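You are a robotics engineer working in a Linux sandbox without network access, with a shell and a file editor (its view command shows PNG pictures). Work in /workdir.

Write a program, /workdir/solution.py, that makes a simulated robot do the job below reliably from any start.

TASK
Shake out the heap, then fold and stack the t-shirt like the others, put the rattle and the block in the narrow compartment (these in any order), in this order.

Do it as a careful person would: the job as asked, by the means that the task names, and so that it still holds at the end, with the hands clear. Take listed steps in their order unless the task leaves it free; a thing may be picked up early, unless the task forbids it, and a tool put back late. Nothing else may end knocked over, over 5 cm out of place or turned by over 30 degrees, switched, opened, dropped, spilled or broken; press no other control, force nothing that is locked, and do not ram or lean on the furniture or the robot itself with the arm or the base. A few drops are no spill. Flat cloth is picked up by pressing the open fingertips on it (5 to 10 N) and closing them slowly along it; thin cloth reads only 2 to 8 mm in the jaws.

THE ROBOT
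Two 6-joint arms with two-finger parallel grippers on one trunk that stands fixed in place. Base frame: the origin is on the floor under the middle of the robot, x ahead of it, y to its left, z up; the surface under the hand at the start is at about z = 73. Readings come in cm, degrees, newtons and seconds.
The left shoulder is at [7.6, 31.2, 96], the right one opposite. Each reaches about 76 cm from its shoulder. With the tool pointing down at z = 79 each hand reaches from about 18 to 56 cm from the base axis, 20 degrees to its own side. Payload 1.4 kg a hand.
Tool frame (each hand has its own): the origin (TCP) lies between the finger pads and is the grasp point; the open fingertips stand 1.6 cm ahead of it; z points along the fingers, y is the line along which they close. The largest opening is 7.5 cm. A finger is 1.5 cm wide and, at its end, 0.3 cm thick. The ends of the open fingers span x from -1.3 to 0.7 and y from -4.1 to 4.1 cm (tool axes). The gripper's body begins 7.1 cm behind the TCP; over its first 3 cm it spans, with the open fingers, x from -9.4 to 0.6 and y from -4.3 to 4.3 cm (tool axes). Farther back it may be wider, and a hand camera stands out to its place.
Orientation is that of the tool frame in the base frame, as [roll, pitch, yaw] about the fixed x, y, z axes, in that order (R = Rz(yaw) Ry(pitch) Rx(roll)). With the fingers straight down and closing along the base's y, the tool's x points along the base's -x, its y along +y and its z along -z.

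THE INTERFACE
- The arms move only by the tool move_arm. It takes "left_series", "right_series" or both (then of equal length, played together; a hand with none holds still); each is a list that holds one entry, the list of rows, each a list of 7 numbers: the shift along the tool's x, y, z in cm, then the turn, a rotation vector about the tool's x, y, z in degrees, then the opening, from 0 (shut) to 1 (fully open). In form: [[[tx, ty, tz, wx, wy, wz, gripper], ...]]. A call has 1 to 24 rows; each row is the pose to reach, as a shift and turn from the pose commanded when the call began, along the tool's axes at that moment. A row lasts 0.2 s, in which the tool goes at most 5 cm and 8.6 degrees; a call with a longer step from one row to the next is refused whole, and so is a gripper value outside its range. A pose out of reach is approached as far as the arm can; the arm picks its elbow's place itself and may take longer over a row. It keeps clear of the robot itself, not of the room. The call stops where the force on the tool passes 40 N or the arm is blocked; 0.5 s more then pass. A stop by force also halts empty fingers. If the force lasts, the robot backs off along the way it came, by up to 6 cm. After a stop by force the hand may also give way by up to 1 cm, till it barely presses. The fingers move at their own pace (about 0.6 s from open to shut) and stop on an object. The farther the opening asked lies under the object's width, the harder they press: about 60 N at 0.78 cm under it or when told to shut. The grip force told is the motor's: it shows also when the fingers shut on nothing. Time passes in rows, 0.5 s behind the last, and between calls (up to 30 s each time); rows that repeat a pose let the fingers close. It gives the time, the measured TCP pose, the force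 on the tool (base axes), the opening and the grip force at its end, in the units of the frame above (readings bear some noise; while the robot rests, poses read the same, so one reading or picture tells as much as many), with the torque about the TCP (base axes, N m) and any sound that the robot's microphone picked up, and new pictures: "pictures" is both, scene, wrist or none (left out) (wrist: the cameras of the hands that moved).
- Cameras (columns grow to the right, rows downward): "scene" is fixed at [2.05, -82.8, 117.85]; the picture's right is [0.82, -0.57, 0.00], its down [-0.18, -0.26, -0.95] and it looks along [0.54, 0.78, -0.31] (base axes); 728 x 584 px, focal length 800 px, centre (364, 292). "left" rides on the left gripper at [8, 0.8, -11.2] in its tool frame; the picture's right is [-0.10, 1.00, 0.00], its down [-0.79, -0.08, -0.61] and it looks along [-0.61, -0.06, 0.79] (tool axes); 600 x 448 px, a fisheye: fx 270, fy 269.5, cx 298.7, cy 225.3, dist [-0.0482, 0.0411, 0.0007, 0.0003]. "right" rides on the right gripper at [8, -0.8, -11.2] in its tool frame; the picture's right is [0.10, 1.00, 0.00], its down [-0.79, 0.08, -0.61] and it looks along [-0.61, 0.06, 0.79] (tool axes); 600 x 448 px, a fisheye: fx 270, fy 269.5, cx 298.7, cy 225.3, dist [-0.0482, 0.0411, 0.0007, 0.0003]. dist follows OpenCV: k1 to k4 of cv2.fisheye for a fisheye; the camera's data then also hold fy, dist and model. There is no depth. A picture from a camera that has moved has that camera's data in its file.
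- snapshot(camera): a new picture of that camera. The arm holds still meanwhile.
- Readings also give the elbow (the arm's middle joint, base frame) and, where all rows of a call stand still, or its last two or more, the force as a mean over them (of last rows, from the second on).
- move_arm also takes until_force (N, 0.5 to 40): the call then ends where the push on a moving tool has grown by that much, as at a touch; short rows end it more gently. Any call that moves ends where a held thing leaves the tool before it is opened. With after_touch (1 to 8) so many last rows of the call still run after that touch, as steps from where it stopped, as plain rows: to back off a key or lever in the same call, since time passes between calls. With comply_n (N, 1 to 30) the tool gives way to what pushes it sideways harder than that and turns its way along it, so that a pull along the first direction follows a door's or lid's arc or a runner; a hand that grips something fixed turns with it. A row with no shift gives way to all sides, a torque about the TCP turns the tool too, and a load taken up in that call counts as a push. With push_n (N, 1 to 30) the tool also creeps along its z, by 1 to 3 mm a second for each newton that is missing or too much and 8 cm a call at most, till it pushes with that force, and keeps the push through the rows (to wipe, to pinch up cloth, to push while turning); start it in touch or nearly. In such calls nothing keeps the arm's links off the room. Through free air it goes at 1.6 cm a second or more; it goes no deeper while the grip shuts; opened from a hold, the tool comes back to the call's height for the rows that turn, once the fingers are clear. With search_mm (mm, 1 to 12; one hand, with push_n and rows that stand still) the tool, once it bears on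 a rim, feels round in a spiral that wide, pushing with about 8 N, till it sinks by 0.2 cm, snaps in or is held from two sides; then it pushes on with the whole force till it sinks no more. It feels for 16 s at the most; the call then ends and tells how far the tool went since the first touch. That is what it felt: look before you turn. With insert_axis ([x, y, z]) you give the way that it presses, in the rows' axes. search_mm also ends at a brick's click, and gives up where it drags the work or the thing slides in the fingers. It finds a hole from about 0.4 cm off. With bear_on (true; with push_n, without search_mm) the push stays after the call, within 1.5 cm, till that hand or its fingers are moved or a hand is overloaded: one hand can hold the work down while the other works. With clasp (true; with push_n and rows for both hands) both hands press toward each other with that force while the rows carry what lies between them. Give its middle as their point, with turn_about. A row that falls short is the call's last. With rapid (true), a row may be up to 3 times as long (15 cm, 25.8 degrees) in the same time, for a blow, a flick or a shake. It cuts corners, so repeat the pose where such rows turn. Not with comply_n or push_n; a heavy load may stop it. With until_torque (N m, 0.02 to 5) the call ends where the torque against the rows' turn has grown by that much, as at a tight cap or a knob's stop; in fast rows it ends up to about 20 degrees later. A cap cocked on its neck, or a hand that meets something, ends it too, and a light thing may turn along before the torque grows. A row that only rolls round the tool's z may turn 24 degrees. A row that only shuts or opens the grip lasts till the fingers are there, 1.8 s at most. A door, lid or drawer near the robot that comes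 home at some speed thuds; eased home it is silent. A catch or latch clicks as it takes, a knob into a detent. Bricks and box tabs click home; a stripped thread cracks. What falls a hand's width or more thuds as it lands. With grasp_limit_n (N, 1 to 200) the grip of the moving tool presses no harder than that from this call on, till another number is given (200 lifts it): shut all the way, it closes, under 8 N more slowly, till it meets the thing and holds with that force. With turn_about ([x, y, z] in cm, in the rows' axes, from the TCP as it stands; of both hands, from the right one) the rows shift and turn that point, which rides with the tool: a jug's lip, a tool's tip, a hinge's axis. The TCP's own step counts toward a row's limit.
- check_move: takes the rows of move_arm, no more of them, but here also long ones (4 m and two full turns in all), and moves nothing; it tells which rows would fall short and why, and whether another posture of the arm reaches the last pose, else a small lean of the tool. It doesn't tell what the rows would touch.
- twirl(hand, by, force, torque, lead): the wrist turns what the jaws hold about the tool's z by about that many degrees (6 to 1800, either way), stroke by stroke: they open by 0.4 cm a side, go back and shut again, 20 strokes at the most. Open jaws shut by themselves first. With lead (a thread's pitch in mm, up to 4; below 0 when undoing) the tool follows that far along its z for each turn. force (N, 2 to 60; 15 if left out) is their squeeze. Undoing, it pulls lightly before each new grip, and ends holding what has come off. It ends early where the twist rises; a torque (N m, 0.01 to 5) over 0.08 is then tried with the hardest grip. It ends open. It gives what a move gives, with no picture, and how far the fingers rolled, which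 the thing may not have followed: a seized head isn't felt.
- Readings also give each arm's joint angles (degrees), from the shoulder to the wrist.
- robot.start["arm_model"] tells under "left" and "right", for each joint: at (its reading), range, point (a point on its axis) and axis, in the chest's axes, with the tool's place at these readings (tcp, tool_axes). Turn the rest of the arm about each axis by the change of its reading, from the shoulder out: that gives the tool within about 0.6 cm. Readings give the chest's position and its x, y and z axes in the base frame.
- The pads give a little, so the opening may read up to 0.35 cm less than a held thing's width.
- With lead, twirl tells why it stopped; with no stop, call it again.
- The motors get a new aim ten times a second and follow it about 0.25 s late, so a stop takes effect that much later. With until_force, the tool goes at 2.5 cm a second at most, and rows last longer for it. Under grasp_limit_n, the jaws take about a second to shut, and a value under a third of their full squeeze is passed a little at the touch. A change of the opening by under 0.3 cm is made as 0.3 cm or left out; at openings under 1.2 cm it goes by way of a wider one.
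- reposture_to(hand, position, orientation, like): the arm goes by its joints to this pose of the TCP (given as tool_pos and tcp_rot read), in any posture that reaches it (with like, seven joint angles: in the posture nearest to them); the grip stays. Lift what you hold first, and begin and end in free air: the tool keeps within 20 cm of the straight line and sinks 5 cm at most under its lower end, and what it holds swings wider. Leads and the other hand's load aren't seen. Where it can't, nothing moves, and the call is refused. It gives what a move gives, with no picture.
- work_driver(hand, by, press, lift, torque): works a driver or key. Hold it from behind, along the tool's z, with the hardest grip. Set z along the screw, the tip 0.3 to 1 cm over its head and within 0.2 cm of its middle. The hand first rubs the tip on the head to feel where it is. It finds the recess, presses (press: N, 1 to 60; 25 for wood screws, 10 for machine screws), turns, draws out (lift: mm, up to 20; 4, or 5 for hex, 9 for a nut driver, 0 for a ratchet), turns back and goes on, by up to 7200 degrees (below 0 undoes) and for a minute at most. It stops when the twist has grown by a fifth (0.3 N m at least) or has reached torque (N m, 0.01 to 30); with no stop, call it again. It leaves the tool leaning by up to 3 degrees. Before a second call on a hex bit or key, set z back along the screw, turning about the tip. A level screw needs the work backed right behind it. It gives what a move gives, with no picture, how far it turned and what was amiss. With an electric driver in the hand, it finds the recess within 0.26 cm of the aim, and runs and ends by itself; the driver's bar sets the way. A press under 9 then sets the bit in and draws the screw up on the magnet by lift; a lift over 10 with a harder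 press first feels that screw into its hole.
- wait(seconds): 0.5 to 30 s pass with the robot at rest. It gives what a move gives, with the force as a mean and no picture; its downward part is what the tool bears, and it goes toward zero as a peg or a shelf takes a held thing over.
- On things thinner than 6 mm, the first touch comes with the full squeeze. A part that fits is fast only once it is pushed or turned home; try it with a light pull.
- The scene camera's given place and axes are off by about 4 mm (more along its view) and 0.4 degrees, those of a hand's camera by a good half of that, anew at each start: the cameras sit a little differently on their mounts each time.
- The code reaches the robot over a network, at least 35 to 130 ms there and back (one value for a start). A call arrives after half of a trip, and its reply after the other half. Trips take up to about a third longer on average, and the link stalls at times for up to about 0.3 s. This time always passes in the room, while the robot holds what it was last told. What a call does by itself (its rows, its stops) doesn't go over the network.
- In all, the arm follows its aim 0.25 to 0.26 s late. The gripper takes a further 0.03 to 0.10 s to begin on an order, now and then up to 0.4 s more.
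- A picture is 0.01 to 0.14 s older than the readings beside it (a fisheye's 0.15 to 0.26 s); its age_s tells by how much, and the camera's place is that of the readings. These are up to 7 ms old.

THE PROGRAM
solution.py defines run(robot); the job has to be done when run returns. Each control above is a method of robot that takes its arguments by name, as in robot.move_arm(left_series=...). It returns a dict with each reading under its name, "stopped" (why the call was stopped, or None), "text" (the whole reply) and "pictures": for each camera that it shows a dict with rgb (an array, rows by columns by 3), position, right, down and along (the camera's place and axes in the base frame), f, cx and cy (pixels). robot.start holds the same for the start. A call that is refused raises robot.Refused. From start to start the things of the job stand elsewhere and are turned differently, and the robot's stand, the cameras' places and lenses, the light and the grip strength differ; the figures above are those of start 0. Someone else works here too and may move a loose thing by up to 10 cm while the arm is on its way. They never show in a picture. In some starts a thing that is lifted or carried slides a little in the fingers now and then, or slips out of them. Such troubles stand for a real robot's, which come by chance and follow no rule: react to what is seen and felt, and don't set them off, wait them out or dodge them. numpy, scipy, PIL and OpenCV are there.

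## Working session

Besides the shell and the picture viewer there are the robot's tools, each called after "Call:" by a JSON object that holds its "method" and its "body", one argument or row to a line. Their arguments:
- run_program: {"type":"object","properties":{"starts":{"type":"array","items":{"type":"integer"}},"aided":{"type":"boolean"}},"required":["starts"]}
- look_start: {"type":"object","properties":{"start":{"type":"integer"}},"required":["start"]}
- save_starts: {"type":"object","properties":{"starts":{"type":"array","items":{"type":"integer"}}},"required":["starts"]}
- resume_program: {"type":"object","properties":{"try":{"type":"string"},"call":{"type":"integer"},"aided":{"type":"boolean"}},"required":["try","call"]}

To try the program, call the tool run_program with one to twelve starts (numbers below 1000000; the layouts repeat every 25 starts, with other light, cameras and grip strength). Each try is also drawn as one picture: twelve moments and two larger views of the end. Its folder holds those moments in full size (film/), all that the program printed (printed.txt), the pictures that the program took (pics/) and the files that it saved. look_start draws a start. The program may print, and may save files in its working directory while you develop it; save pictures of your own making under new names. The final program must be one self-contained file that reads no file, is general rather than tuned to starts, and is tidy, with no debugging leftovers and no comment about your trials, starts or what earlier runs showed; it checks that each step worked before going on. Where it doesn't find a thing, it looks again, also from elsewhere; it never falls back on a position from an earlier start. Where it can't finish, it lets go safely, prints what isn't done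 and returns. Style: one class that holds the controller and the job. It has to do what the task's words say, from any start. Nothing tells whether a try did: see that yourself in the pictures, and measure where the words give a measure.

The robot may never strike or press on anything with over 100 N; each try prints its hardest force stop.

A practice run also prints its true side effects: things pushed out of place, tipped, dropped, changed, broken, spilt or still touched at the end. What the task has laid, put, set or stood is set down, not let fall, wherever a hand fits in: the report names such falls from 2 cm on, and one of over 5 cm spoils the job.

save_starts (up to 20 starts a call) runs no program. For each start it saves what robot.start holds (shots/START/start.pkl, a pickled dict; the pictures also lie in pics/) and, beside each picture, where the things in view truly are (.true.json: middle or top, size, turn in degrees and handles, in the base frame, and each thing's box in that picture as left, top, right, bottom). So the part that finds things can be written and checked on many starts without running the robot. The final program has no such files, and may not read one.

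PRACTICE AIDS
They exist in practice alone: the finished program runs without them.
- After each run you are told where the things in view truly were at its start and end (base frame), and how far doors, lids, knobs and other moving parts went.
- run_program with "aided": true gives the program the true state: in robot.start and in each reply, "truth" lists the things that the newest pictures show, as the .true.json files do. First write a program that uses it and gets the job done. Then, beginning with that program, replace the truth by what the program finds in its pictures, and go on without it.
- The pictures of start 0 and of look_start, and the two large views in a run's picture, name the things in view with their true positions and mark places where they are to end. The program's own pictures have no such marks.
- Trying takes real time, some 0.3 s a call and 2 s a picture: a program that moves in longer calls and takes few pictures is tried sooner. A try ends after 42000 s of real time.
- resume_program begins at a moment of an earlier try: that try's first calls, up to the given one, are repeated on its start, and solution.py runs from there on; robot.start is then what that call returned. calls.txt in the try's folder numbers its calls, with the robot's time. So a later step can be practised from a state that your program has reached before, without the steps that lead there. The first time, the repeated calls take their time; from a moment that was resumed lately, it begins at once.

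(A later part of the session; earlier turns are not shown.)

```bash
cd /workdir; ls runs | tail -15; cat runs/050_start629/printed.txt | tail -30; cat dev/mkres2.py; cat dev/b1.py; cat dev/varT.py; cat dev/mode.sh; cat dev/build.sh
```

```text
047_start619
048_start615
049_start615
050_start624
050_start625
050_start626
050_start627
050_start628
050_start629
050_start630
050_start631
050_start632
050_start633
050_start634
050_start635
Trouble in square up: the shirt's size or edges are off those of the pile.
Trouble in square up: the shirt's size or edges are off those of the pile.
Not done: folding and stacking the shirt neatly (the shirt's size or edges are off those of the pile).
"""mkres2.py body.py RUN:START:CALL:PIC ...: var.py that takes the controller's state from an unlogged run's pictures"""
from nolog import *
import base64
ALL={}
for a in sys.argv[2:]:
    run,s,call,pic=a.split(':');P=Pics(run,s);g=P.g
    clock=float(open(f'/workdir/runs/{run}_start{s}/calls.txt').read().split('\n')[int(call)-1].split()[1])
    st=dict(START);st['pictures']={c:dict(p,rgb=None) for c,p in st['pictures'].items()}
    for x in P.G[P.first:]:
        if int(x[2][0][:3])<=int(pic):
            v=P.best(x);t=g.see_tray([v])
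            if t is not None and length(g.camera(v)[0]-t[0])<25: g.tray=t
    ALL[clock]=dict(name=s,start=st,plan=P.plan,state=dict(table=g.table,tray=g.tray,home=g.home,joint_error=g.joint_error,root=g.root))
    print(s,clock,g.tray,g.joint_error,g.root)
open('var.py','w').write('''
import base64
_ALL=pickle.loads(base64.b64decode(%r))
%s
def run(robot):
    _S=_ALL[min(_ALL,key=lambda c:abs(c-robot.start['clock']))]
    for n in "align pinch turn_over".split(): _watch(n)
    spy=_Spy(robot);spy.start=_S['start'];spy.put(kind="start",r=spy.start);spy.put(kind="plan_shirt",out=_S['plan']);g=spy.g=GiftPacker(spy)
    g.__dict__.update(_S['state']);g.reading=robot.start;g.aim={h:g.read_pose(h) for h in HANDS};g.opening=dict.fromkeys(HANDS,0.0)
    for h in HANDS: robot.reposture_to(hand=h,position=list(map(float,robot.start[h+'_tool_pos'])),orientation=list(map(float,robot.start[h+'_tcp_rot'])))
    try: body(g,_S['plan'],_S['name'])
    except Exception: print(traceback.format_exc()[-500:])
'''%(base64.b64encode(pickle.dumps(ALL)),open(sys.argv[1]).read()))
def body(g, plan, name):
    shirt = SH
    bundle = g.attempt(g.fold, shirt, tries=3)
    g.see_bundle(bundle, 74.5)
SH=(np.array([60.898625574026305, -6.547775772517841, 0.0]),np.array([-0.9009132367841559, -0.4339992393830923, 0.0]))

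import base64
_ALL=pickle.loads(base64.b64decode(b'gASVXRoAAAAAAAB9lEdAcrmZmZmZmn2UKIwEbmFtZZSMAzYxOZSMBXN0YXJ0lH2UKIwHc3RvcHBlZJROjAR0ZXh0lFilAgAAY2xvY2s6IDAuMApsZWZ0X3Rvb2xfcG9zOiBbMzEuNjMsIDM0Ljc3LCA5Ni4zNV0KbGVmdF90Y3Bfcm90OiBbMTc5LjYsIC0wLjMsIC0xNzkuOV0KbGVmdF9mb3JjZTogWzAuMSwgLTAuMywgMC4zXQpsZWZ0X3dyaXN0X3RvcnF1ZTogWzAuMCwgLTAuMDEsIDAuMDJdCmxlZnRfZ3JpcF93aWR0aDogNy41CmxlZnRfZ3JpcF9mb3JjZTogMC4wCmxlZnRfam9pbnQgYW5nbGVzOiBbLTguOCwgNy4zLCAwLjAsIDEwMC42LCA3Mi40LCA5MC41LCAtOC43XQpsZWZ0X2VsYm93OiBbMTEuMzEsIDMwLjgsIDEyMi4yMl0KcmlnaHRfdG9vbF9wb3M6IFsyOS4zMywgLTM3LjkzLCA5Ni4zMl0KcmlnaHRfdGNwX3JvdDogWy0xNzkuNiwgMC4xLCAtMTc5LjZdCnJpZ2h0X2ZvcmNlOiBbLTAuMywgMC44LCAtMC4xXQpyaWdodF93cmlzdF90b3JxdWU6IFswLjAsIDAuMCwgLTAuMDFdCnJpZ2h0X2dyaXBfd2lkdGg6IDcuNQpyaWdodF9ncmlwX2ZvcmNlOiAwLjEKcmlnaHRfam9pbnQgYW5nbGVzOiBbLTE1LjcsIDMuNSwgMC4wLCAxMDQuOCwgNzEuNSwgOTAuMywgLTE2LjJdCnJpZ2h0X2VsYm93OiBbOS41MSwgLTMwLjk4LCAxMjIuMzldCmNoZXN0IHBvc2l0aW9uOiBbLTAuMCwgLTAuMDIsIDk1Ljk5XQpjaGVzdCBheGVzOiBbWzEuMCwgMC4wLCAwLjBdLCBbMC4wLCAxLjAsIDAuMF0sIFswLjAsIDAuMCwgMS4wXV2UjAVjbG9ja5RHAAAAAAAAAACMDWxlZnRfdG9vbF9wb3OUXZQoR0A/oUeuFHrhR0BBYo9cKPXDR0BYFmZmZmZmZYwMbGVmdF90Y3Bfcm90lF2UKEdAZnMzMzMzM0e/0zMzMzMzM0fAZnzMzMzMzWWMCmxlZnRfZm9yY2WUXZQoRz+5mZmZmZmaR7/TMzMzMzMzRz/TMzMzMzMzZYwRbGVmdF93cmlzdF90b3JxdWWUXZQoRwAAAAAAAAAAR7+EeuFHrhR7Rz+UeuFHrhR7ZYwPbGVmdF9ncmlwX3dpZHRolEdAHgAAAAAAAIwPbGVmdF9ncmlwX2ZvcmNllEcAAAAAAAAAAIwRbGVmdF9qb2ludCBhbmdsZXOUXZQoR8AhmZmZmZmaR0AdMzMzMzMzRwAAAAAAAAAAR0BZJmZmZmZmR0BSGZmZmZmaR0BWoAAAAAAAR8AhZmZmZmZmZYwKbGVmdF9lbGJvd5RdlChHQCaeuFHrhR9HQD7MzMzMzM1HQF6OFHrhR65ljA5yaWdodF90b29sX3Bvc5RdlChHQD1UeuFHrhRHwEL3Cj1wo9dHQFgUeuFHrhRljA1yaWdodF90Y3Bfcm90lF2UKEfAZnMzMzMzM0c/uZmZmZmZmkfAZnMzMzMzM2WMC3JpZ2h0X2ZvcmNllF2UKEe/0zMzMzMzM0c/6ZmZmZmZmke/uZmZmZmZmmWMEnJpZ2h0X3dyaXN0X3RvcnF1ZZRdlChHAAAAAAAAAABHAAAAAAAAAABHv4R64UeuFHtljBByaWdodF9ncmlwX3dpZHRolEdAHgAAAAAAAIwQcmlnaHRfZ3JpcF9mb3JjZZRHP7mZmZmZmZqMEnJpZ2h0X2pvaW50IGFuZ2xlc5RdlChHwC9mZmZmZmZHQAwAAAAAAABHAAAAAAAAAABHQFozMzMzMzNHQFHgAAAAAABHQFaTMzMzMzNHwDAzMzMzMzNljAtyaWdodF9lbGJvd5RdlChHQCMFHrhR64VHwD764UeuFHtHQF6Y9cKPXClljA5jaGVzdCBwb3NpdGlvbpRdlChHgAAAAAAAAABHv5R64UeuFHtHQFf/XCj1wo9ljApjaGVzdCBheGVzlF2UKF2UKEc/8AAAAAAAAEcAAAAAAAAAAEcAAAAAAAAAAGVdlChHAAAAAAAAAABHP/AAAAAAAABHAAAAAAAAAABlXZQoRwAAAAAAAAAARwAAAAAAAAAARz/wAAAAAAAAZWWMBXRydXRolF2UKH2UKIwEbmFtZZSMEmdyZWVuIGJhYnkgdC1zaGlydJSMBmNlbnRyZZRdlChHQEUmZmZmZmZHwELmZmZmZmZHQFLTMzMzMzNlj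Adjb3JuZXJzlF2UKF2UKEdAPhmZmZmZmkfAQeZmZmZmZkdAUpmZmZmZmmVdlChHQENmZmZmZmZHwEhZmZmZmZpHQFLTMzMzMzNlXZQoR0BIczMzMzMzR8BHDMzMzMzNR0BSUzMzMzMzZV2UKEdAR/MzMzMzM0fAOxmZmZmZmkdAUmAAAAAAAGVljAV0b3BfepRHQFPAAAAAAACMC293bl9jb3JuZXJzlF2UKF2UKEdAQWZmZmZmZkfAQEzMzMzMzUdAUkzMzMzMzWVdlChHQEGmZmZmZmZHwETmZmZmZmZHQFKgAAAAAABlXZQoR0BDzMzMzMzNR8BH8zMzMzMzR0BShmZmZmZmZV2UKEdAR7MzMzMzM0fAPEzMzMzMzUdAUkZmZmZmZmVljAlsaWVzX29wZW6URz/OuFHrhR64jARuZWNrlF2UKEdAR4zMzMzMzUfASAAAAAAAAEdAUqAAAAAAAGV1fZQoaDCMBnJhdHRsZZRoMl2UKEdAT2ZmZmZmZkfAJgAAAAAAAEdAUqZmZmZmZmWMBHNpemWUXZQoR0AmzMzMzMzNR0AOZmZmZmZmR0AKZmZmZmZmZYwDeWF3lEfAZWAAAAAAAIwEdGlsdJRLAIwKZm9vdF90b3BfepRdlChHQFJAAAAAAABHQFMTMzMzMzNldX2UKGgwjBJuYXJyb3cgY29tcGFydG1lbnSUjAN0b3CUXZQoR0A/szMzMzMzR8BR7MzMzMzNR0BSZmZmZmZmZWhHXZQoR0A3ZmZmZmZmR0AezMzMzMzNZWhJR8BgYAAAAAAAdX2UKGgwjAVibG9ja5RoMl2UKEdARkzMzMzMzUfAHzMzMzMzM0dAUrmZmZmZmmVoR12UKEdADmZmZmZmZkdADmZmZmZmZkdADmZmZmZmZmVoSUdAZAAAAAAAAGhKSwBoS12UKEdAUkAAAAAAAEdAUzMzMzMzM2V1fZQoaDCME2ZvbGRlZCBiYWJ5IHQtc2hpcnSUaDJdlChHQDIAAAAAAABHwE4zMzMzMzNHQFMmZmZmZmZlaEddlChHQDIAAAAAAABHQDPmZmZmZmZHQAAAAAAAAABlaElHwGBAAAAAAABoSksAaEtdlChHQFLmZmZmZmZHQFNszMzMzM1ldX2UKGgwjBNmb2xkZWQgYmFieSB0LXNoaXJ0lGgyXZQoR0Ay5mZmZmZmR8BOJmZmZmZmR0BSpmZmZmZmZWhHXZQoR0AyAAAAAAAAR0Az5mZmZmZmR0AAAAAAAAAAZWhJR8BggAAAAAAAaEpLAGhLXZQoR0BSUzMzMzMzR0BS8zMzMzMzZXV9lChoMIwQd29vZGVuIGdpZnQgdHJheZRoMl2UKEdANeZmZmZmZkfAT6ZmZmZmZkdAUpMzMzMzM2VoR12UKEdAOQAAAAAAAEdAQUAAAAAAAEdABMzMzMzMzWVoSUfAYGAAAAAAAGhKSwBoS12UKEdAUkAAAAAAAEdAUuZmZmZmZmV1ZYwIcGljdHVyZXOUfZQojAVzY2VuZZR9lCiMCHBvc2l0aW9ulIwWbnVtcHkuX2NvcmUubXVsdGlhcnJheZSMDF9yZWNvbnN0cnVjdJSTlIwFbnVtcHmUjAduZGFycmF5lJOUSwCFlEMBYpSHlFKUKEsBSwOFlGhujAVkdHlwZZSTlIwCZjiUiYiHlFKUKEsDjAE8lE5OTkr/////Sv////9LAHSUYolDGFK4HoXrYVNAmpmZmZlpUUA9CtejcP1aQJR0lGKMBXJpZ2h0lGhtaHBLAIWUaHKHlFKUKEsBSwOFlGh6iUMY1CtlGeJY67+TqYJRSZ3gPwAAAAAAAAAAlHSUYowEZG93bpRobWhwSwCFlGhyh5RSlChLAUsDhZRoeolDGFtCPujZrLo/OGdEaW/wxT+2hHzQs1nvv5R0lGKMBWFsb25nlGhtaHBLAIWUaHKHlFKUKEsBSwOFlGh6iUMY1zTvOEVH4L8JG55eKcvqv8zuycNCrcm/lHSUYowBZpRHQId2ZmZmZmaMAmN4lEdAdsAAAAAAAIwCY3mUR0ByQAAAAAAAjAVhZ2Vfc5RHP6cKPXCj1wqMA3JnYpROdYwFcmlnaHSUfZQojAhwb3NpdGlvbpRobWhwSwCFlGhyh5RSlChLAUsDhZRoeolDGK5H4XoUbjVAXI/C9ShcQ8CPwvUoXN9aQJR0lGKMBXJpZ2h0lGhtaHBLAIWUaHKHlFKUKEsBSwOFlGh6iUMYW0I+6Nmsur9t5/up8dLvP95xio7k8n+/lHSUYowEZG93bpRobWhwSwCFlGhyh5RSlChLAUsDhZRoeolDGMWPMXctIek/EoPAyqFFtj8EVg4tsp3jP5R0lGKMBWFsb25nlGhtaHBLAIWUaHKHlFKUKEsBSwOFlGh6iUMYK/aX3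ZOH4z+Sy39Iv32tP0jhehSuR+m/lHSUYmiUR0Bw4AAAAAAAjAJjeJRHQHKrMzMzMzOMAmN5lEdAbCmZmZmZmowCZnmUR0Bw2AAAAAAAjARkaXN0lGhtaHBLAIWUaHKHlFKUKEsBSwSFlGh6iUMgPZtVn6utqL/sL7snDwulP8e6uI0G8EY/YTJVMCqpMz+UdJRijAVtb2RlbJSMB2Zpc2hleWWUjAVhZ2Vfc5RHP8an752yLQ5omE51jARsZWZ0lH2UKIwIcG9zaXRpb26UaG1ocEsAhZRocoeUUpQoSwFLA4WUaHqJQxhcj8L1KNw3QNejcD0Kt0FACtejcD3qWkCUdJRijAVyaWdodJRobWhwSwCFlGhyh5RSlChLAUsDhZRoeolDGCzUmuYdp7g/XwfOGVHa7z+u2F92Tx52P5R0lGKMBGRvd26UaG1ocEsAhZRocoeUUpQoSwFLA4WUaHqJQxiU9gZfmEzpP0i/fR04Z7S/6Nms+lxt4z+UdJRijAVhbG9uZ5RobWhwSwCFlGhyh5RSlChLAUsDhZRoeolDGNQrZRniWOM/HOviNhrAq7/o2az6XG3pv5R0lGJolEdAcOAAAAAAAIwCY3iUR0ByqzMzMzMzjAJjeZRHQGwpmZmZmZqMAmZ5lEdAcNgAAAAAAIwEZGlzdJRobWhwSwCFlGhyh5RSlChLAUsEhZRoeolDID2bVZ+rrai/7C+7Jw8LpT/HuriNBvBGP2EyVTAqqTM/lHSUYowFbW9kZWyUjAdmaXNoZXlllIwFYWdlX3OURz/PfO2RaHKwaJhOdXWMCWFybV9tb2RlbJR9lChoxH2UKIwCYXSUXZQoR8AhnrhR64UfR0AdR64UeuFIRwAAAAAAAAAAR0BZJR64UeuFR0BSGFHrhR64R0BWnhR64UeuR8AhZmZmZmZmZYwFcmFuZ2WUXZQoXZQoR8BigAAAAAAAR0BloAAAAAAAZV2UKEfAVgAAAAAAAEdAXYAAAAAAAGVdlChHAAAAAAAAAABHAAAAAAAAAABlXZQoR0AAAAAAAAAAR0Bl4AAAAAAAZV2UKEfAVgAAAAAAAEdAVgAAAAAAAGVdlChHQAAAAAAAAABHQGZAAAAAAABlXZQoR8BdgAAAAAAAR0BdgAAAAAAAZWWMBXBvaW50lF2UKF2UKEdAGAAAAAAAAEdAPgAAAAAAAEfAEFwo9cKPXGVdlChHQB/rhR64UexHQD5MzMzMzM1HAAAAAAAAAABlXZQoR0Af64UeuFHsR0A+TMzMzMzNRwAAAAAAAAAAZV2UKEdAJpmZmZmZmkdAPtHrhR64UkdAOjCj1wo9cWVdlChHQEIUeuFHrhRHQEFVwo9cKPZHQDheuFHrhR9lXZQoR0BEA9cKPXCkR0BBoo9cKPXDR0Aw8zMzMzMzZV2UKEdAQgzMzMzMzUdAQVhR64UeuEdAKuFHrhR64WVljARheGlzlF2UKF2UKEcAAAAAAAAAAEcAAAAAAAAAAEe/8AAAAAAAAGVdlChHv8OYx+KCQLhHP++fVZs9B8hHAAAAAAAAAABlXZQoRwAAAAAAAAAARwAAAAAAAAAARwAAAAAAAAAAZV2UKEe/w5jH4oJAuEc/759Vmz0HyEcAAAAAAAAAAGVdlChHv8OYx+KCQLhHP++fVZs9B8hHAAAAAAAAAABlXZQoRz/vn1WbPQfIRz/DmMfigkC4R79zqSowVTJhZV2UKEc/eJN0vGp++ke/feaa1Cw8n0c/8AAAAAAAAGVljAZzbGlkZXOUXZQoiYmJiYmJiWWMA3RjcJRdlChHQD+euFHrhR9HQEFj1wo9cKRHP9cKPXCj1wpljAl0b29sX2F4ZXOUXZQoXZQoR7/wAAAAAAAAR79dfb9If8uSRz94k3S8an76ZV2UKEe/XX2/SH/Lkkc/8AAAAAAAAEc/feaa1Cw8n2VdlChHv3iTdLxqfvpHP33mmtQsPJ9Hv/AAAAAAAABlZXVomX2UKGjyXZQoR8AvgAAAAAAAR0ALwo9cKPXDRwAAAAAAAAAAR0BaMzMzMzMzR0BR4zMzMzMzR0BWlHrhR64UR8AwKPXCj1wpZWj0XZQoXZQoR8BigAAAAAAAR0BloAAAAAAAZV2UKEfAVgAAAAAAAEdAXYAAAAAAAGVdlChHAAAAAAAAAABHAAAAAAAAAABlXZQoR0AAAAAAAAAAR0Bl4AAAAAAAZV2UKEfAVgAAAAAAAEdAVgAAAAAAAGVdlChHQAAAAAAAAABHQGZAAAAAAABlXZQoR8BdgAAAAAAAR0BdgAAAAAAAZWVo/V2UKF2UKEdAGAAAAAAAAEfAPgAAAAAAAEfAEFwo9cKPXGVdlChHQB+4UeuFHrhHwD6KPXCj1wpHAAAAAAAAAABlXZQoR0AfuFHrh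R64R8A+ij1wo9cKRwAAAAAAAAAAZV2UKEdAIuuFHrhR7EfAPvhR64UeuEdAOlmZmZmZmmVdlChHQEDVwo9cKPZHwELmZmZmZmZHQDheuFHrhR9lXZQoR0BCvrhR64UfR8BDcKPXCj1xR0Aw+uFHrhR7ZV2UKEdAQNhR64UeuEfAQuo9cKPXCkdAKuFHrhR64WVlagYBAABdlChdlChHAAAAAAAAAABHAAAAAAAAAABHP/AAAAAAAABlXZQoRz/RXp4bCJoCRz/uzMzMzMzNRwAAAAAAAAAAZV2UKEcAAAAAAAAAAEcAAAAAAAAAAEcAAAAAAAAAAGVdlChHP9FenhsImgJHP+7MzMzMzM1HAAAAAAAAAABlXZQoRz/RXp4bCJoCRz/uzMzMzMzNRwAAAAAAAAAAZV2UKEe/7szMzMzMzUc/0V6eGwiaAke/ajbi6xxDLWVdlChHP1iTdLxqfvpHv3nOB19v0iBHv/AAAAAAAABlZWoPAQAAXZQoiYmJiYmJiWVqEQEAAF2UKEdAPU9cKPXCj0fAQvhR64UeuEc/1R64UeuFH2VqEwEAAF2UKF2UKEe/8AAAAAAAAEe/fRTjvNNahke/WJN0vGp++mVdlChHv30U47zTWoZHP/AAAAAAAABHv3nOB19v0iBlXZQoRz9Yk3S8an76R795zgdfb9IgR7/wAAAAAAAAZWV1dXWMBHBsYW6UaG1ocEsAhZRocoeUUpQoSwFLA4WUaHeMAmY4lImIh5RSlChLA2h7Tk5OSv////9K/////0sAdJRiiUMYVXqhhONfT0BMG8vQmz0RwAAAAAAAAAAAlHSUYmhtaHBLAIWUaHKHlFKUKEsBSwOFlGo/AQAAiUMYzjt/Zp6g5r/MO39mnqDmvwAAAAAAAAAAlHSUYoaUjAVzdGF0ZZR9lCiMBXRhYmxllGhtaHBLAIWUaHKHlFKUKEsBSwOFlGo/AQAAiUMYPRRqLjKsQUAbHvIOW9VCwAAAAAAAAAAAlHSUYmhtaHBLAIWUaHKHlFKUKEsBSwOFlGo/AQAAiUMYRi8fm/LS5j9yM/RD2W3mvwAAAAAAAACAlHSUYoaUjAR0cmF5lGhtaHBLAIWUaHKHlFKUKEsBSwOFlGo/AQAAiUMYp83sbbfAQUCEwVD5OQVDwAAAAAAAAAAAlHSUYmhtaHBLAIWUaHKHlFKUKEsBSwOFlGo/AQAAiUMY4c9BJKuR7z/KjAX92O/EvwAAAAAAAACAlHSUYoaUjARob21llGhtaHBLAIWUaHKHlFKUKEsBSwOFlGo/AQAAiUMY7AtwaC3QI0DzthxmgfxQwAAAAAAAAAAAlHSUYmhtaHBLAIWUaHKHlFKUKEsBSwOFlGo/AQAAiUMYEzOy29ja6z+5EN2NtYDfvwAAAAAAAACAlHSUYoaUjAtqb2ludF9lcnJvcpR9lCiMBGxlZnSUaG1ocEsAhZRocoeUUpQoSwFLBoWUaj8BAACJQzBn8+m9tl2sPzCuhw56/ce/oh9/8WgR0j/veEsAZcXzP5geU4yhMeI/orMvLFcb6T+UdJRijAVyaWdodJRobWhwSwCFlGhyh5RSlChLAUsGhZRqPwEAAIlDMJiaYv8c3ac/XdeAF5O2ur/s5NEC+vmsvwO37kDRKtm/ZKbz5C8a+j8Uu921Whv1v5R0lGJ1jARyb290lH2UKGp4AQAAaG1ocEsAhZRocoeUUpQoSwFLA4WUaj8BAACJQxgA4sCbylcbQE1Hn3obuj1AWnC/820CWECUdJRian8BAABobWhwSwCFlGhyh5RSlChLAUsDhZRqPwEAAIlDGACA7tkfXBdA6aSud5iJPsB615L+XQxYQJR0lGJ1dXVzLg=='))
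MODE = 'XX'
_level, _pinch, _ends = GiftPacker.level, GiftPacker.pinch, GiftPacker.end_grips
def level(point, closing, slack, lean, outward=0 * UP):
    pts, rots, cost = _level(point, closing, slack, lean, outward)
    return pts, rots, cost + 1000 * (-rots[:, 2, 2] < np.cos(np.radians(43)))
if MODE == 'cap': GiftPacker.level = staticmethod(level)
if MODE == 'accept': GiftPacker.pinch = lambda s, g, o, l, least=0.14: _pinch(s, g, o, l, 0.2)
if MODE == 'margin': GiftPacker.end_grips = staticmethod(lambda c, f, i, l, m, t: _ends(c, f, i, l, 3.5, t) | {'right': _ends(c, f, i, l, m, t)['right']})
def body(g, plan, name):
    bundle = spot(plan, 0, 9.5), -plan[1]
    pile = g.see_pile(g.find_tray())
    g.stack(bundle, g.shirt_place(pile))
    g.find_tray()

def run(robot):
    _S=_ALL[min(_ALL,key=lambda c:abs(c-robot.start['clock']))]
    for n in "align pinch turn_over".split(): _watch(n)
    spy=_Spy(robot);spy.start=_S['start'];spy.put(kind="start",r=spy.start);spy.put(kind="plan_shirt",out=_S['plan']);g=spy.g=GiftPacker(spy)
    g.__dict__.update(_S['state']);g.reading=robot.start;g.aim={h:g.read_pose(h) for h in HANDS};g.opening=dict.fromkeys(HANDS,0.0)
    for h in HANDS: robot.reposture_to(hand=h,position=list(map(float,robot.start[h+'_tool_pos'])),orientation=list(map(float,robot.start[h+'_tcp_rot'])))
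    try: body(g,_S['plan'],_S['name'])
    except Exception: print(traceback.format_exc()[-500:])
cd /workdir/dev; sed "s/^MODE = 'XX'/MODE = '$1'/" varT.py > var.py; bash build.sh wrap.py var.py; date
cd /workdir/dev; cat s/p1.py s/p2.py s/p3.py $@ > ../solution.py; python -m py_compile ../solution.py && wc -l ../solution.py
```

```bash
cd /workdir; grep -n "    def \|^def \|^class " solution.py
```

```text
61:def unit(v):
65:def length(v):
70:def azimuth(v):
74:def toward(angle):
80:def left_of(v):
84:def at(point, z):
89:def nearer(point, middle, radius):
94:def wrap(angle, period=360):
99:def turn(axes, *angles):
106:def about(vector):
110:def rotation_vector(matrix):
114:def tool(yaw, lean, spin=0):
119:def combinations(*choices):
124:def spot(frame, right, ahead, z=TABLE_Z):
130:def within(frame, points):
136:def ring(middle, radius):
141:def corners(middle, along, size):
147:def perimeter(polygon, count):
152:def outside(points, middle, along, size):
159:def overlap(one, other):
167:def farthest(points, direction, band=0.5):
175:def strain(margins):
180:def hover(tips, rots):
185:def forward(q):
194:def inverse(tips, rots):
212:def sag(q):
219:def arm_balls(tips, rots, q):
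232:def arms_gap(balls, others):
239:def lens(picture, angle):
246:def to_pixels(picture, rays):
253:def to_rays(picture, pixels):
261:def commonest(values, low, high):
267:def morph(mask, operation, radius):
272:def outlines(mask):
278:def filled(shape, patches):
282:def grown(seeds, mask):
288:def centroid(outline):
295:def fit_rectangle(evidence, size, around, angles):
313:class GiftPacker:
320:    def __init__(self, robot):
341:    def read_pose(self, hand):
346:    def width(self, hand):
349:    def joints(self, hand, measured=False):
354:    def pose(self, hand, q=None):
360:    def measured(self, hand):
364:    def room(self, hand, tips, rots):
387:    def from_wall(self, points):
391:    def balls(self, hand):
396:    def postures(self, hand, poses, others):
419:    def send(self, rows, **options):
444:    def drive(self, courses, step, swivel=8.0):
451:        def poses(hand, times):
469:    def trace(self, stations, step=4.5):
489:    def within_reach(self, hand, tip, margin=2):
495:    def ground(self, point, radius=0):
501:    def pile(self):
505:    def route(self, ends, lead, height):
520:    def apart(self, station):
525:    def travel(self, goals, height=91):
539:    def regain(self, hand):
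547:    def ease(self, hand):
559:    def reach(self, goals):
567:    def rest(hand):
571:    def shift(self, hands, *offsets, step=4.0):
576:    def jaws(self, hands, opening):
581:    def settle(self, tips):
586:    def crowding(self, hand, points, rots):
591:    def choose(self, options):
608:    def bent(self, hand, points, rot, hinge):
616:    def level(point, closing, slack, lean, outward=0 * UP, most_lean=50):
626:    def camera_mount(self, hand):
631:    def camera(self, view):
636:    def on_plane(self, view, pixels, z):
642:    def from_above(self, view, z, *masks):
648:    def unhidden(self, view, pixels):
664:    def interpret(self, hand, picture):
695:    def look(self, hands):
708:    def viewpoint(self, hand, points):
728:    def view_of(self, points, hands=HANDS):
736:    def survey(self, sweep=0):
747:    def patches(self, view, mask, z, ground=None):
760:    def see_rattle(self, view, ground):
767:    def see_block(self, view, ground):
783:    def see_toys(self, view, ground):
788:    def landmarks(self, view):
797:    def calibrate(self, views):
808:        def misfit(scaled):
827:    def see_table(self, views, around):
837:    def see_tray(self, views):
857:    def see_cloth(self, area, z, hands=HANDS):
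873:    def see_pile(self, view):
883:    def note_toys(self, views):
889:    def take_stock(self):
913:    def spare_reach(hand, points, closing=None, limit=74.0):
920:    def plan_tray(self, bundle):
935:    def plan_shirt(self):
964:    def plan_aside(self, shirt):
973:    def lower(self, goals):
988:    def pinch_poses(self, grips, opening, lean, most_lean=50):
1000:    def pinch(self, grips, opening, lean, least=0.14, most_lean=50):
1020:    def shake(self, hands, swing):
1025:    def release(self, ways, opening):
1035:    def shake_off(self, hands):
1046:    def turn_over(self, held, targets, height, tilt):
1060:    def pass_over(self, grip, pull):
1066:    def heap_grips(self, heading, slack):
1079:    def pick_heap(self):
1094:    def pick_sleeves(self, shirt):
1104:    def shake_out(self, held, shirt):
1111:        def station(half, ahead, z, *more):
1131:    def see_shirt(self, shirt, z=73.5):
1135:    def face_hem(cloth, shirt):
1143:    def align(cloth, frame, levels):
1155:    def brush(self, shirt, strokes, deeper):
1178:    def covers(self, cloth, shirt, places, slack=0.5):
1184:    def smooth(self, shirt):
1202:    def spread(self, planned):
1207:    def fold_edge(self, point, inward, target, opening, height):
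1217:    def face_collar(cloth, shirt):
1227:    def fold_sleeve(self, shirt, cloth, side):
1236:    def refold_sleeve(self, shirt, cloth):
1243:    def fold_hem(self, strip, cloth, side):
1252:    def fold_sides(self, shirt):
1274:    def axis(cloth, along):
1284:    def end_grips(cloth, frame, insets, level, margin, toe):
1293:    def fold(self, shirt):
1311:    def see_bundle(self, bundle, z):
1314:    def stack(self, bundle, pile):
1343:    def pushes(cloth, edge, again):
1351:    def tuck(self, pushes):
1366:    def square_up(self, pile):
1393:    def find_tray(self):
1403:    def under_beam(tray):
1408:    def displacement(tray, other):
1412:    def clear_of_beam(self, tray, leeway, swivel=0):
1424:    def plan_return(self):
1429:    def shirt_place(self, pile):
1435:    def tray_path(self, start, goal):
1446:    def slide_tray(self, goal):
1480:    def bring_tray(self, goal, tolerance):
1497:    def toy_grips(self, name, hand):
1514:    def easiest(self, names):
1518:    def plan_carry(self, name, hand, places):
1538:    def search_toys(self, names):
1547:    def find_toy(self, name):
1556:    def carry_toy(self, name, places):
1582:    def set_down(self, hand, tip, rot):
1594:    def take_toy(self, name, hand, tip, rot):
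1609:    def free_places(self, name, taken, wanted):
1624:    def make_room(self, shirt):
1640:    def packed(self, name):
1646:    def pack_toy(self, name):
1658:    def pack_toys(self):
1671:    def let_go(self):
1690:    def attempt(self, step, *arguments, tries=4):
1701:    def stack_shirt(self):
1710:    def fill_compartment(self):
1714:    def return_tray(self):
1721:    def work(self):
1738:def run(robot):
```

```bash
cd /workdir; sed -n 973,1060p solution.py; sed -n 1274,1392p solution.py; sed -n 1690,1739p solution.py
```

```text
    def lower(self, goals):
        """Come down on the table from above, till the fingertips press with a few newtons."""
        rows = {}
        for hand, (tip, _) in goals.items():
            out = at(tip - ROOT[hand], 0)
            beyond = min(2.7, 0.047 * length(out)) * (UP + 0.6 * unit(out))
            descent = np.r_[np.outer([4, 1.8, 0.9, 0.4, 0], UP), -np.outer([0.25, 0.7, 1], beyond)]
            tips = at(tip, TABLE_Z + 0.2) + descent
            readings = self.room(hand, tips, np.array([self.pose(hand)[1]] * len(tips)))[0]
            rows[hand] = [(ROOT[hand] + tip, rot) for tip, rot in map(forward, readings)]
        self.send(rows)
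        for hand in goals:
            if self.reading[hand + "_force"][2] > 22:
                self.send({hand: [rows[hand][-3]]})

    def pinch_poses(self, grips, opening, lean, most_lean=50):
        """Poses for grips, and their cost. A grip is (point, way inward, closing azimuth, slack).

        With a way of unit length the inner fingertip comes down on the point; with a short one the jaws' middle does.
        """
        outward = {hand: -grip[1] * opening * JAWS / 2 for hand, grip in grips.items()}
        options = {hand: self.level(at(point, TABLE_Z + 0.2), closing, slack, lean, outward[hand], most_lean)
                   for hand, (point, _, closing, slack) in grips.items()}
        rots, cost = self.choose(options)
        poses = {hand: (grips[hand][0] + rot[:, 1] * (rot[:, 1] @ outward[hand]), rot) for hand, rot in rots.items()}
        return poses, cost

    def pinch(self, grips, opening, lean, least=0.14, most_lean=50):
        """Pinch cloth, and again farther in where the jaws hold less than they should. Returns the hands' poses."""
        goals, cost = self.pinch_poses(grips, opening, lean, most_lean)
        if cost > NO_ROOM:
            raise RuntimeError("the shirt is out of reach")
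        self.opening.update(dict.fromkeys(grips, opening))
        self.reach({hand: (at(tip, TABLE_Z + 7.5), rot) for hand, (tip, rot) in goals.items()})
        empty = list(grips)
        for again in range(3):
            if again:
                self.opening.update(dict.fromkeys(empty, opening))
                goals.update({hand: (goals[hand][0] + 0.8 * unit(grips[hand][1]), goals[hand][1]) for hand in empty})
                self.trace([{hand: (at(goals[hand][0], TABLE_Z + 5), goals[hand][1]) for hand in empty}])
            self.lower({hand: goals[hand] for hand in empty})
            self.jaws(empty, 0.0)
            empty = [hand for hand in grips if self.width(hand) < least * (1 - again / 5)]
            if not empty:
                return {hand: (at(tip, TABLE_Z + 0.5), rot) for hand, (tip, rot) in goals.items()}
        raise RuntimeError("the cloth could not be pinched")

    def shake(self, hands, swing):
        """Swing the hands quickly to and fro."""
        self.send({hand: [(self.aim[hand][0] + k * swing, self.aim[hand][1]) for k in (1, -1, 1, -1, 0)]
                   for hand in hands}, rapid=True)

    def release(self, ways, opening):
        """Open the jaws and draw each hand out of the cloth, along its way as far as it can, and then up."""
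        self.jaws(ways, opening)
        try:
            self.trace([{hand: (self.pose(hand)[0] + way + unit(way) * more + rise * UP, self.pose(hand)[1])
                         for hand, way in ways.items()} for more, rise in ((0, 0.8), (2, 3.5), (2, 10))], 3)
        except RuntimeError:
            self.shift(ways, 10 * UP - sum(ways.values()) / len(ways))
        self.shake_off(ways)

    def shake_off(self, hands):
        """Make sure that no cloth clings to the raised fingers."""
        for _ in range(4):
            self.jaws(hands, 0.0)
            hands = [hand for hand in hands if self.width(hand) > 0.05]
            if not hands:
                return
            self.jaws(hands, 0.75)
            self.shake(hands, 6 * UP)
        raise RuntimeError("the cloth clings to a finger")

    def turn_over(self, held, targets, height, tilt):
        """Carry pinched cloth in an arc to its targets, or else back. Returns the direction in which it went."""
        way = unit(at(sum(targets[hand] - held[hand][0] for hand in held), 0))
        try:
            self.trace([{hand: (tip + (targets[hand] - tip) * (1 - np.cos(t)) / 2 + height * np.sin(t) * UP,
                                about(left_of(way) * tilt * t / np.pi) @ rot) for hand, (tip, rot) in held.items()}
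                        for t in np.linspace(0, np.pi, 9)[1:]], 2.8)
        except RuntimeError:
            if max(length(self.measured(hand) - targets[hand]) for hand in held) > 3:
                self.trace([{hand: (tip + rise * UP, rot) for hand, (tip, rot) in held.items()}
                            for rise in (4, 1)], 2.8)
                raise
        return way

    def pass_over(self, grip, pull):
    def axis(cloth, along):
        """The frame at the rear end of an oblong of cloth, and its length."""
        for _ in range(2):
            y = cloth @ along
            rear, front = cloth[y < y.min() + 7.5].mean(0), cloth[y > y.max() - 7.5].mean(0)
            along = unit(front - rear)
        y = (cloth - rear) @ along
        return (rear + along * y.min(), along), np.ptp(y)

    @staticmethod
    def end_grips(cloth, frame, insets, level, margin, toe):
        """Grips on an oblong's rear corners, a margin inside its sides at this level, turned in by the angle toe."""
        x, y = within(frame, cloth)
        sides, grips = np.percentile(x[np.abs(y - level) < 0.5], [0, 100]) + [margin, -margin], {}
        for hand, side, inset in zip(HANDS, sides, insets):
            closing = azimuth(frame[1]) - toe * SIDE[hand]
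            grips[hand] = spot(frame, side, y[np.abs(x - side) < 0.5].min() + inset), toward(closing), closing, 30
        return grips

    def fold(self, shirt):
        """Fold the sides in and the shoulders onto the hem, so that the collar shows. Returns the bundle's frame."""
        for again in range(3):
            cloth = self.fold_sides(shirt)
            top = self.align(cloth, (shirt[0], -shirt[1]), range(7, 33))
            grips = self.end_grips(cloth, top, (3.8, 3.8), 5.3, 2.2, 20)
            if again == 2 or self.pinch_poses({"left": grips["left"]}, 0.65, 33)[1] < NO_ROOM / 2:
                break
            pull = unit(at(ROOT["left"] - grips["left"][0], 0))
            self.pass_over((grips["left"][0], -pull, azimuth(pull), 90), 4 * pull)
        held = self.pinch(grips, 0.65, 33, 0.19)
        size = within(top, cloth)[1].max()
        x, y = within(top, np.array([held[hand][0] for hand in HANDS]))
        targets = spot(top, 1.02 * x + 0.2, 14.6 + size / 2 - np.maximum(y - y.min() - 1.5, 0), 76.2)
        way = self.turn_over(held, dict(zip(HANDS, targets)), 11, 0)
        self.release(dict.fromkeys(HANDS, 3.3 * way + 0.3 * UP), 0.4)
        return spot(top, 0, size - PILE_SIZE[0] / 2), top[1]

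    def see_bundle(self, bundle, z):
        return self.see_cloth(at(corners(*bundle, PILE_SIZE + 6), z), z)

    def stack(self, bundle, pile):
        """Lift the bundle by the corners of its fold and lay it on the pile, collar first."""
        cloth = self.see_bundle(bundle, 74.5)
        fold, size = self.axis(cloth, bundle[1])
        if abs(size - PILE_SIZE[0]) > 6 or outside(cloth, *self.tray, TRAY_SIZE).min() < -2:
            raise RuntimeError("no folded shirt lies beside the tray")
        held = self.pinch(self.end_grips(cloth, fold, (4.4, 4.7), 3.5, 2.5, 0), 0.9, 33, least=0.5, most_lean=42)
        hang, across = 15.5, left_of(pile[1])
        sides = {hand: within(fold, self.measured(hand))[0] for hand in HANDS}
        swivel = wrap(azimuth(pile[1]) - azimuth(fold[1]))
        lift = [{hand: (tip + fold[1] * hang * ahead + rise * UP, rot) for hand, (tip, rot) in held.items()}
                for ahead, rise in ((0.07, 0.42 * hang), (0.34, 0.82 * hang), (0.8, hang), (0.5, hang + 9.5))]
        lay = [{hand: self.within_reach(hand, spot(pile, sides[hand] - 0.5, 10.35 - hang * np.cos(t) + np.sin(t) ** 2,
                                                   79 + 0.93 * hang * np.sin(t))) for hand in HANDS}
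               for t in np.radians([85, 70, 50, 30, 15, 0])]
        rots, _ = self.choose({hand: self.bent(hand, [lay[-1][hand], lay[-3][hand]], turn("z", swivel) @ rot, across)
                               for hand, (_, rot) in held.items()})
        start, end = spot(fold, 0, 1.2 + 0.5 * hang), spot(pile, 0, 12)
        frames = {t: (start + (end - start) * t, toward(azimuth(fold[1]) + swivel * t)) for t in (0.33, 0.67, 1)}
        carry = [{hand: (spot(frame, sides[hand], 0, 83.6 + hang - t),
                         about(t * rotation_vector(rots[hand] @ rot.T)) @ rot) for hand, (_, rot) in held.items()}
                 for t, frame in frames.items()]
        self.trace(lift + carry, 3)
        self.trace([{hand: (tips[hand], rots[hand]) for hand in HANDS} for tips in lay], 2.5)
        self.settle(lay[-1])
        self.release({hand: 0.6 * SIDE[hand] * across - 1.8 * pile[1] for hand in HANDS}, 0.45)
        self.stacked = True

    @staticmethod
    def pushes(cloth, edge, again):
        """Start and end points for pushing in what sticks out ahead of an edge of the pile, given as a flat frame."""
        x, y = within(edge, cloth)
        beyond = {place: np.max(y[np.abs(x - place) < 2.6], initial=0) for place in (-7, -2.3, 2.3, 7)}
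        z = PILE_Z - 0.6
        return [(spot(edge, place, out + 2, z), spot(edge, place, 0.2 - 0.6 * again, z + 0.5 * again))
                for place, out in beyond.items() if out > 0.8]

    def tuck(self, pushes):
        """Push an edge of the shirt in with the shut fingers of the hand that gets at it best."""
        yaw, lean = combinations(range(0, 360, 15), range(1, 46, 4))
        points = [*pushes[0], *pushes[-1], pushes[-1][0] + 7 * UP, pushes[0][0] + 7 * UP]
        costs = {hand: np.abs(lean - 13) + abs(length(points[0] - ROOT[hand]) - 40) for hand in HANDS}
        choices = [self.choose({hand: (points, tool(yaw, lean), costs[hand])}) for hand in HANDS]
        rots, cost = min(choices, key=lambda choice: choice[1])
        if cost < 200:
            [(hand, rot)] = rots.items()
            self.opening[hand] = 0.0
            self.reach({hand: (points[-1], rot)})
            way = [start + (end - start) * t + rise * UP for start, end in pushes
                   for t, rise in ((0, 3), (0, 0.6), (0, 0), (0.8, 0), (1, 0), (0.4, 0.3), (0.2, 3))]
            self.trace([{hand: (tip, rot)} for tip in way + [way[-1] + 4 * UP]], 1.5)

    def square_up(self, pile):
        """Push in the edges of the stacked shirt that stick out over those of the pile."""
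        offset = pile[0] - self.tray[0]
        for again in range(4):
            view = self.find_tray()
            pile = self.tray[0] + offset, pile[1]
            off = outside(GRID, *pile, PILE_SIZE)
            [mask] = self.from_above(view, PILE_Z + 1.2, view.cloth)
            cloth = GRID[grown(off < 0, morph(mask & (off < 8), cv2.MORPH_OPEN, 1))]
            if len(cloth) < 100 * CELLS_PER_CM ** 2:
                raise RuntimeError("the shirt is not on the pile")
            ways = toward(azimuth(pile[1]) + np.array([-90, 90, 0, 180]))
            edges = [(pile[0] + way * half, way) for way, half in zip(ways, PILE_SIZE[[1, 1, 0, 0]] / 2)]
            overhangs = np.array([within(edge, cloth)[1].max() for edge in edges])
            lopsided = overhangs > overhangs[[1, 0, 3, 2]] + 1
            wanted = (overhangs > 1.2 + 0.15 * again) & (lopsided | (again == 0))
            todo = [self.pushes(cloth, edge, again) for edge, push in zip(edges, wanted) if push]
            if again == 3 or not any(todo):
                break
            for pushes in filter(None, todo):
                with suppress(*self.troubles):
                    self.attempt(self.tuck, pushes, tries=1)
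        if np.abs([*overhangs, *overhangs.reshape(2, 2).sum(1)]).max() > 2.5:
            raise RuntimeError("the shirt's size or edges are off those of the pile")

    # ---- The tray ----

    def attempt(self, step, *arguments, tries=4):
        """Do a step; where it fails, let go and begin it anew."""
        for left in reversed(range(tries)):
            try:
                return step(*arguments)
            except self.troubles as trouble:
                print(f"Trouble in {step.__name__.replace('_', ' ')}: {trouble}.")
                self.let_go()
                if not left:
                    raise

    def stack_shirt(self):
        """Shake out the heap, fold the shirt and lay it on the pile."""
        shirt = self.plan_shirt()
        self.attempt(self.make_room, shirt)
        bundle = self.attempt(self.fold, self.attempt(self.spread, shirt), tries=3)
        pile = self.see_pile(self.attempt(self.bring_tray, self.plan_tray(bundle)[1], 2))
        self.attempt(self.stack, bundle, self.shirt_place(pile), tries=3)
        self.attempt(self.square_up, pile, tries=2)

    def fill_compartment(self):
        self.attempt(self.find_tray, tries=2)
        self.attempt(self.pack_toys, tries=6)

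    def return_tray(self):
        """Slide the tray back to where it stood, as far as the stack's height allows."""
        goal, wanted = self.plan_return()
        self.attempt(self.bring_tray, goal, min(1.3, 4.75 - self.displacement(goal, self.home)), tries=2)
        if self.stacked and self.under_beam(wanted) > 1.5:
            print("Not done: keeping the shirt clear of the robot (the tray's place lies under its beam).")

    def work(self):
        """Do the job part by part, and tell what is left undone."""
        try:
            self.attempt(self.take_stock, tries=2)
        except self.troubles as trouble:
            print(f"Not done: the whole job ({trouble}).")
            return
        for part, what in ((self.stack_shirt, "folding and stacking the shirt neatly"),
                           (self.fill_compartment, "putting the toys in the compartment"),
                           (self.return_tray, "putting the tray back")):
            try:
                part()
            except self.troubles as trouble:
                print(f"Not done: {what} ({trouble}).")
                self.let_go()


def run(robot):
    GiftPacker(robot).work()
```

```bash
cd /workdir; ls runs/050_start629; ls runs/050_start629/film; ls runs/050_start629/pics | grep png | tr '\n' ' '; sed -n 155,185p runs/050_start629/calls.txt | cut -c1-200; cat dev/sq2.py; cat dev/nolog.py
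```

```text
calls.txt
film
film.png
pics
printed.txt
solution.py
00_0s.png
01_30s.png
02_58s.png
03_77s.png
04_105s.png
05_132s.png
06_165s.png
07_211s.png
08_263s.png
09_311s.png
10_386s.png
11_467s.png
000_left.png 000_right.png 000_scene.png 002_left.png 002_right.png 003_left.png 003_right.png 004_left.png 004_right.png 007_left.png 007_right.png 008_left.png 008_right.png 009_left.png 009_right.png 012_left.png 012_right.png 015_right.png 017_right.png 020_left.png 021_left.png 022_left.png 025_right.png 045_right.png 064_right.png 080_right.png 083_right.png 094_right.png 105_right.png 116_right.png 126_right.png 137_right.png 150_right.png 153_right.png 174_right.png 180_right.png 185_right.png 194_right.png 196_right.png 198_right.png 206_right.png 209_right.png 228_right.png 230_left.png 248_right.png 266_right.png 268_right.png 280_right.png 155 338.6 s move_arm
156 344.0 s move_arm
157 347.4 s move_arm
158 348.2 s move_arm
159 349.5 s move_arm
160 350.3 s move_arm
161 351.6 s move_arm
162 352.4 s move_arm
163 353.6 s move_arm
164 354.4 s move_arm
165 355.6 s move_arm
166 356.4 s move_arm
167 357.2 s move_arm
168 358.4 s move_arm
169 360.0 s move_arm
170 360.8 s move_arm
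171 365.9 s move_arm
172 366.8 s move_arm
173 368.0 s move_arm
174 369.0 s move_arm
175 370.6 s move_arm
176 371.7 s move_arm
177 373.1 s move_arm
178 376.8 s move_arm
179 378.0 s move_arm
180 378.9 s move_arm
181 380.1 s move_arm
182 380.9 s move_arm
183 381.8 s move_arm
184 382.6 s move_arm
185 383.5 s move_arm
from nolog import *
rows=[]
for a in sys.argv[1:]:
    P=Pics(*a.split(':'));g=P.g;ims=[];seen=False
    print(a,'plan',P.plan[0].round(1),azimuth(P.plan[1]).round(0))
    for x in P.G[P.first:]:
        v=P.best(x);eye,ax=g.camera(v)
        if eye[2]<98: continue
        c=GRID[morph(g.from_above(v,74.5,v.cloth)[0],cv2.MORPH_OPEN,2)]
        if len(c)<3000: continue
        seen|=np.ptp(within(P.plan,c)[0])>36
        if not seen: continue
        on=length(c.mean(0)-spot(P.plan,0,15))>22
        ims.append(P.top(v,(c.mean(0),toward(azimuth(g.home[1])+20)) if on else (spot(P.plan,0,17),P.plan[1]),78.5 if on else 74,18 if on else 26,300)[0])
    rows+=(ims+[ims[0]*0]*18)[:18]
grid(rows,6)
"""views of a run that has no log, from its own pictures"""
from lg import *
import json
START=Log('034','160').E[0]['r']
class Pics:
    def __init__(s,run,start):
        s.name=start;s.D=f'/workdir/runs/{run}_start{start}/pics/';g=s.g=GiftPacker(SimpleNamespace(start=START,Refused=KeyError))
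        s.F=sorted(f for f in os.listdir(s.D) if f.endswith('.json') and 'scene' not in f and not f.startswith('000'));G=s.G=[]
        for f in s.F:
            p=np.array(json.load(open(s.D+f))['position']);h=f[4:-5];last=next((x for x in G[::-1] if x[0]==h),None)
            if last and np.linalg.norm(last[1]-p)<.3 and int(f[:3])-int(last[2][-1][:3])==1: last[2].append(f)
            else: G.append((h,p,[f]))
        n=0
        while n<len(G)-1 and G[n][0]=='left' and G[n+1][0]=='right' and n<18: n+=2
        V=[s.best(x) for x in G[:n]];heap=g.calibrate(V)['heap'];g.table=g.see_table(V,heap);V+=[s.best(x) for x in G[n:n+3]];g.heap=g.calibrate(V)['heap'];g.table=g.see_table(V,heap)
        g.home=g.tray=g.see_tray([V[n]]) or g.see_tray(V);s.plan=g.plan_shirt();s.first=n+3
    def best(s,x): return min(map(s.view,x[2]),key=lambda v:v.glare)
    def view(s,f):
        g=s.g;p={k:np.array(v) if isinstance(v,list) else v for k,v in json.load(open(s.D+f)).items()};p['rgb']=cv2.imread(s.D+f[:-4]+'png')[...,::-1].copy();h=f[4:-5]
        eye,A=g.mount[h];rot=Rotation.from_matrix(np.array([p['right'],p['down'],p['along']]).T@A).as_matrix();tip=p['position']-rot@eye
        g.reading=dict(START,**{h+'_tool_pos':tip+rot@TCP,h+'_tcp_rot':Rotation.from_matrix(rot).as_euler('xyz',degrees=True),h+'_grip_width':0.0})
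        v=g.interpret(h,p);v.name=f[:-5];g.view_of=lambda *a:v;return v
    def top(s,v,frame,z,half,W):
        eye,ax=s.g.camera(v);u=(np.arange(W)-W/2)*2*half/W
        im=cv2.remap(v.picture['rgb'],to_pixels(v.picture,(spot(frame,u[None],-u[:,None],z)-eye)@ax.T),None,cv2.INTER_CUBIC).astype(float)
        im=np.clip(im*150/max(30,np.median(im)),0,255).astype(np.uint8);cv2.putText(im,f'{s.name}:{v.name}',(2,14),0,.5,(255,0,0),1)
        return im,lambda X:tuple(int(W/2+k*q*W/2/half) for k,q in zip((1,-1),within(frame,X)))
```

```bash
cd /workdir/runs/050_start629; sed -n 125,156p calls.txt | tr '\n' ';'; python -c "
import cv2,numpy as np
a=[cv2.resize(cv2.imread(f),(600,448)) for f in ['pics/137_right.png','pics/150_right.png','pics/153_right.png','pics/174_right.png','film/08_263s.png','film/09_311s.png']]
cv2.imwrite('/tmp/v.png',np.vstack([np.hstack(a[:3]),np.hstack(a[3:])]))"
```

```text
125 265.2 s move_arm;126 270.8 s move_arm;127 272.4 s move_arm;128 274.6 s move_arm;129 275.8 s move_arm;130 277.4 s move_arm;131 279.7 s move_arm;132 280.9 s move_arm;133 286.9 s move_arm;134 288.0 s move_arm;135 291.2 s move_arm;136 292.2 s move_arm;137 293.2 s move_arm;138 294.9 s move_arm;139 296.4 s move_arm;140 302.0 s move_arm;141 302.9 s move_arm;142 305.5 s move_arm;143 311.2 s move_arm;144 313.8 s move_arm;145 316.2 s move_arm;146 317.1 s move_arm;147 318.2 s move_arm;148 319.1 s move_arm;149 320.2 s move_arm;150 321.4 s move_arm;151 322.2 s move_arm;152 327.7 s move_arm;153 333.4 s move_arm;154 335.9 s move_arm;155 338.6 s move_arm;156 344.0 s move_arm;
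```

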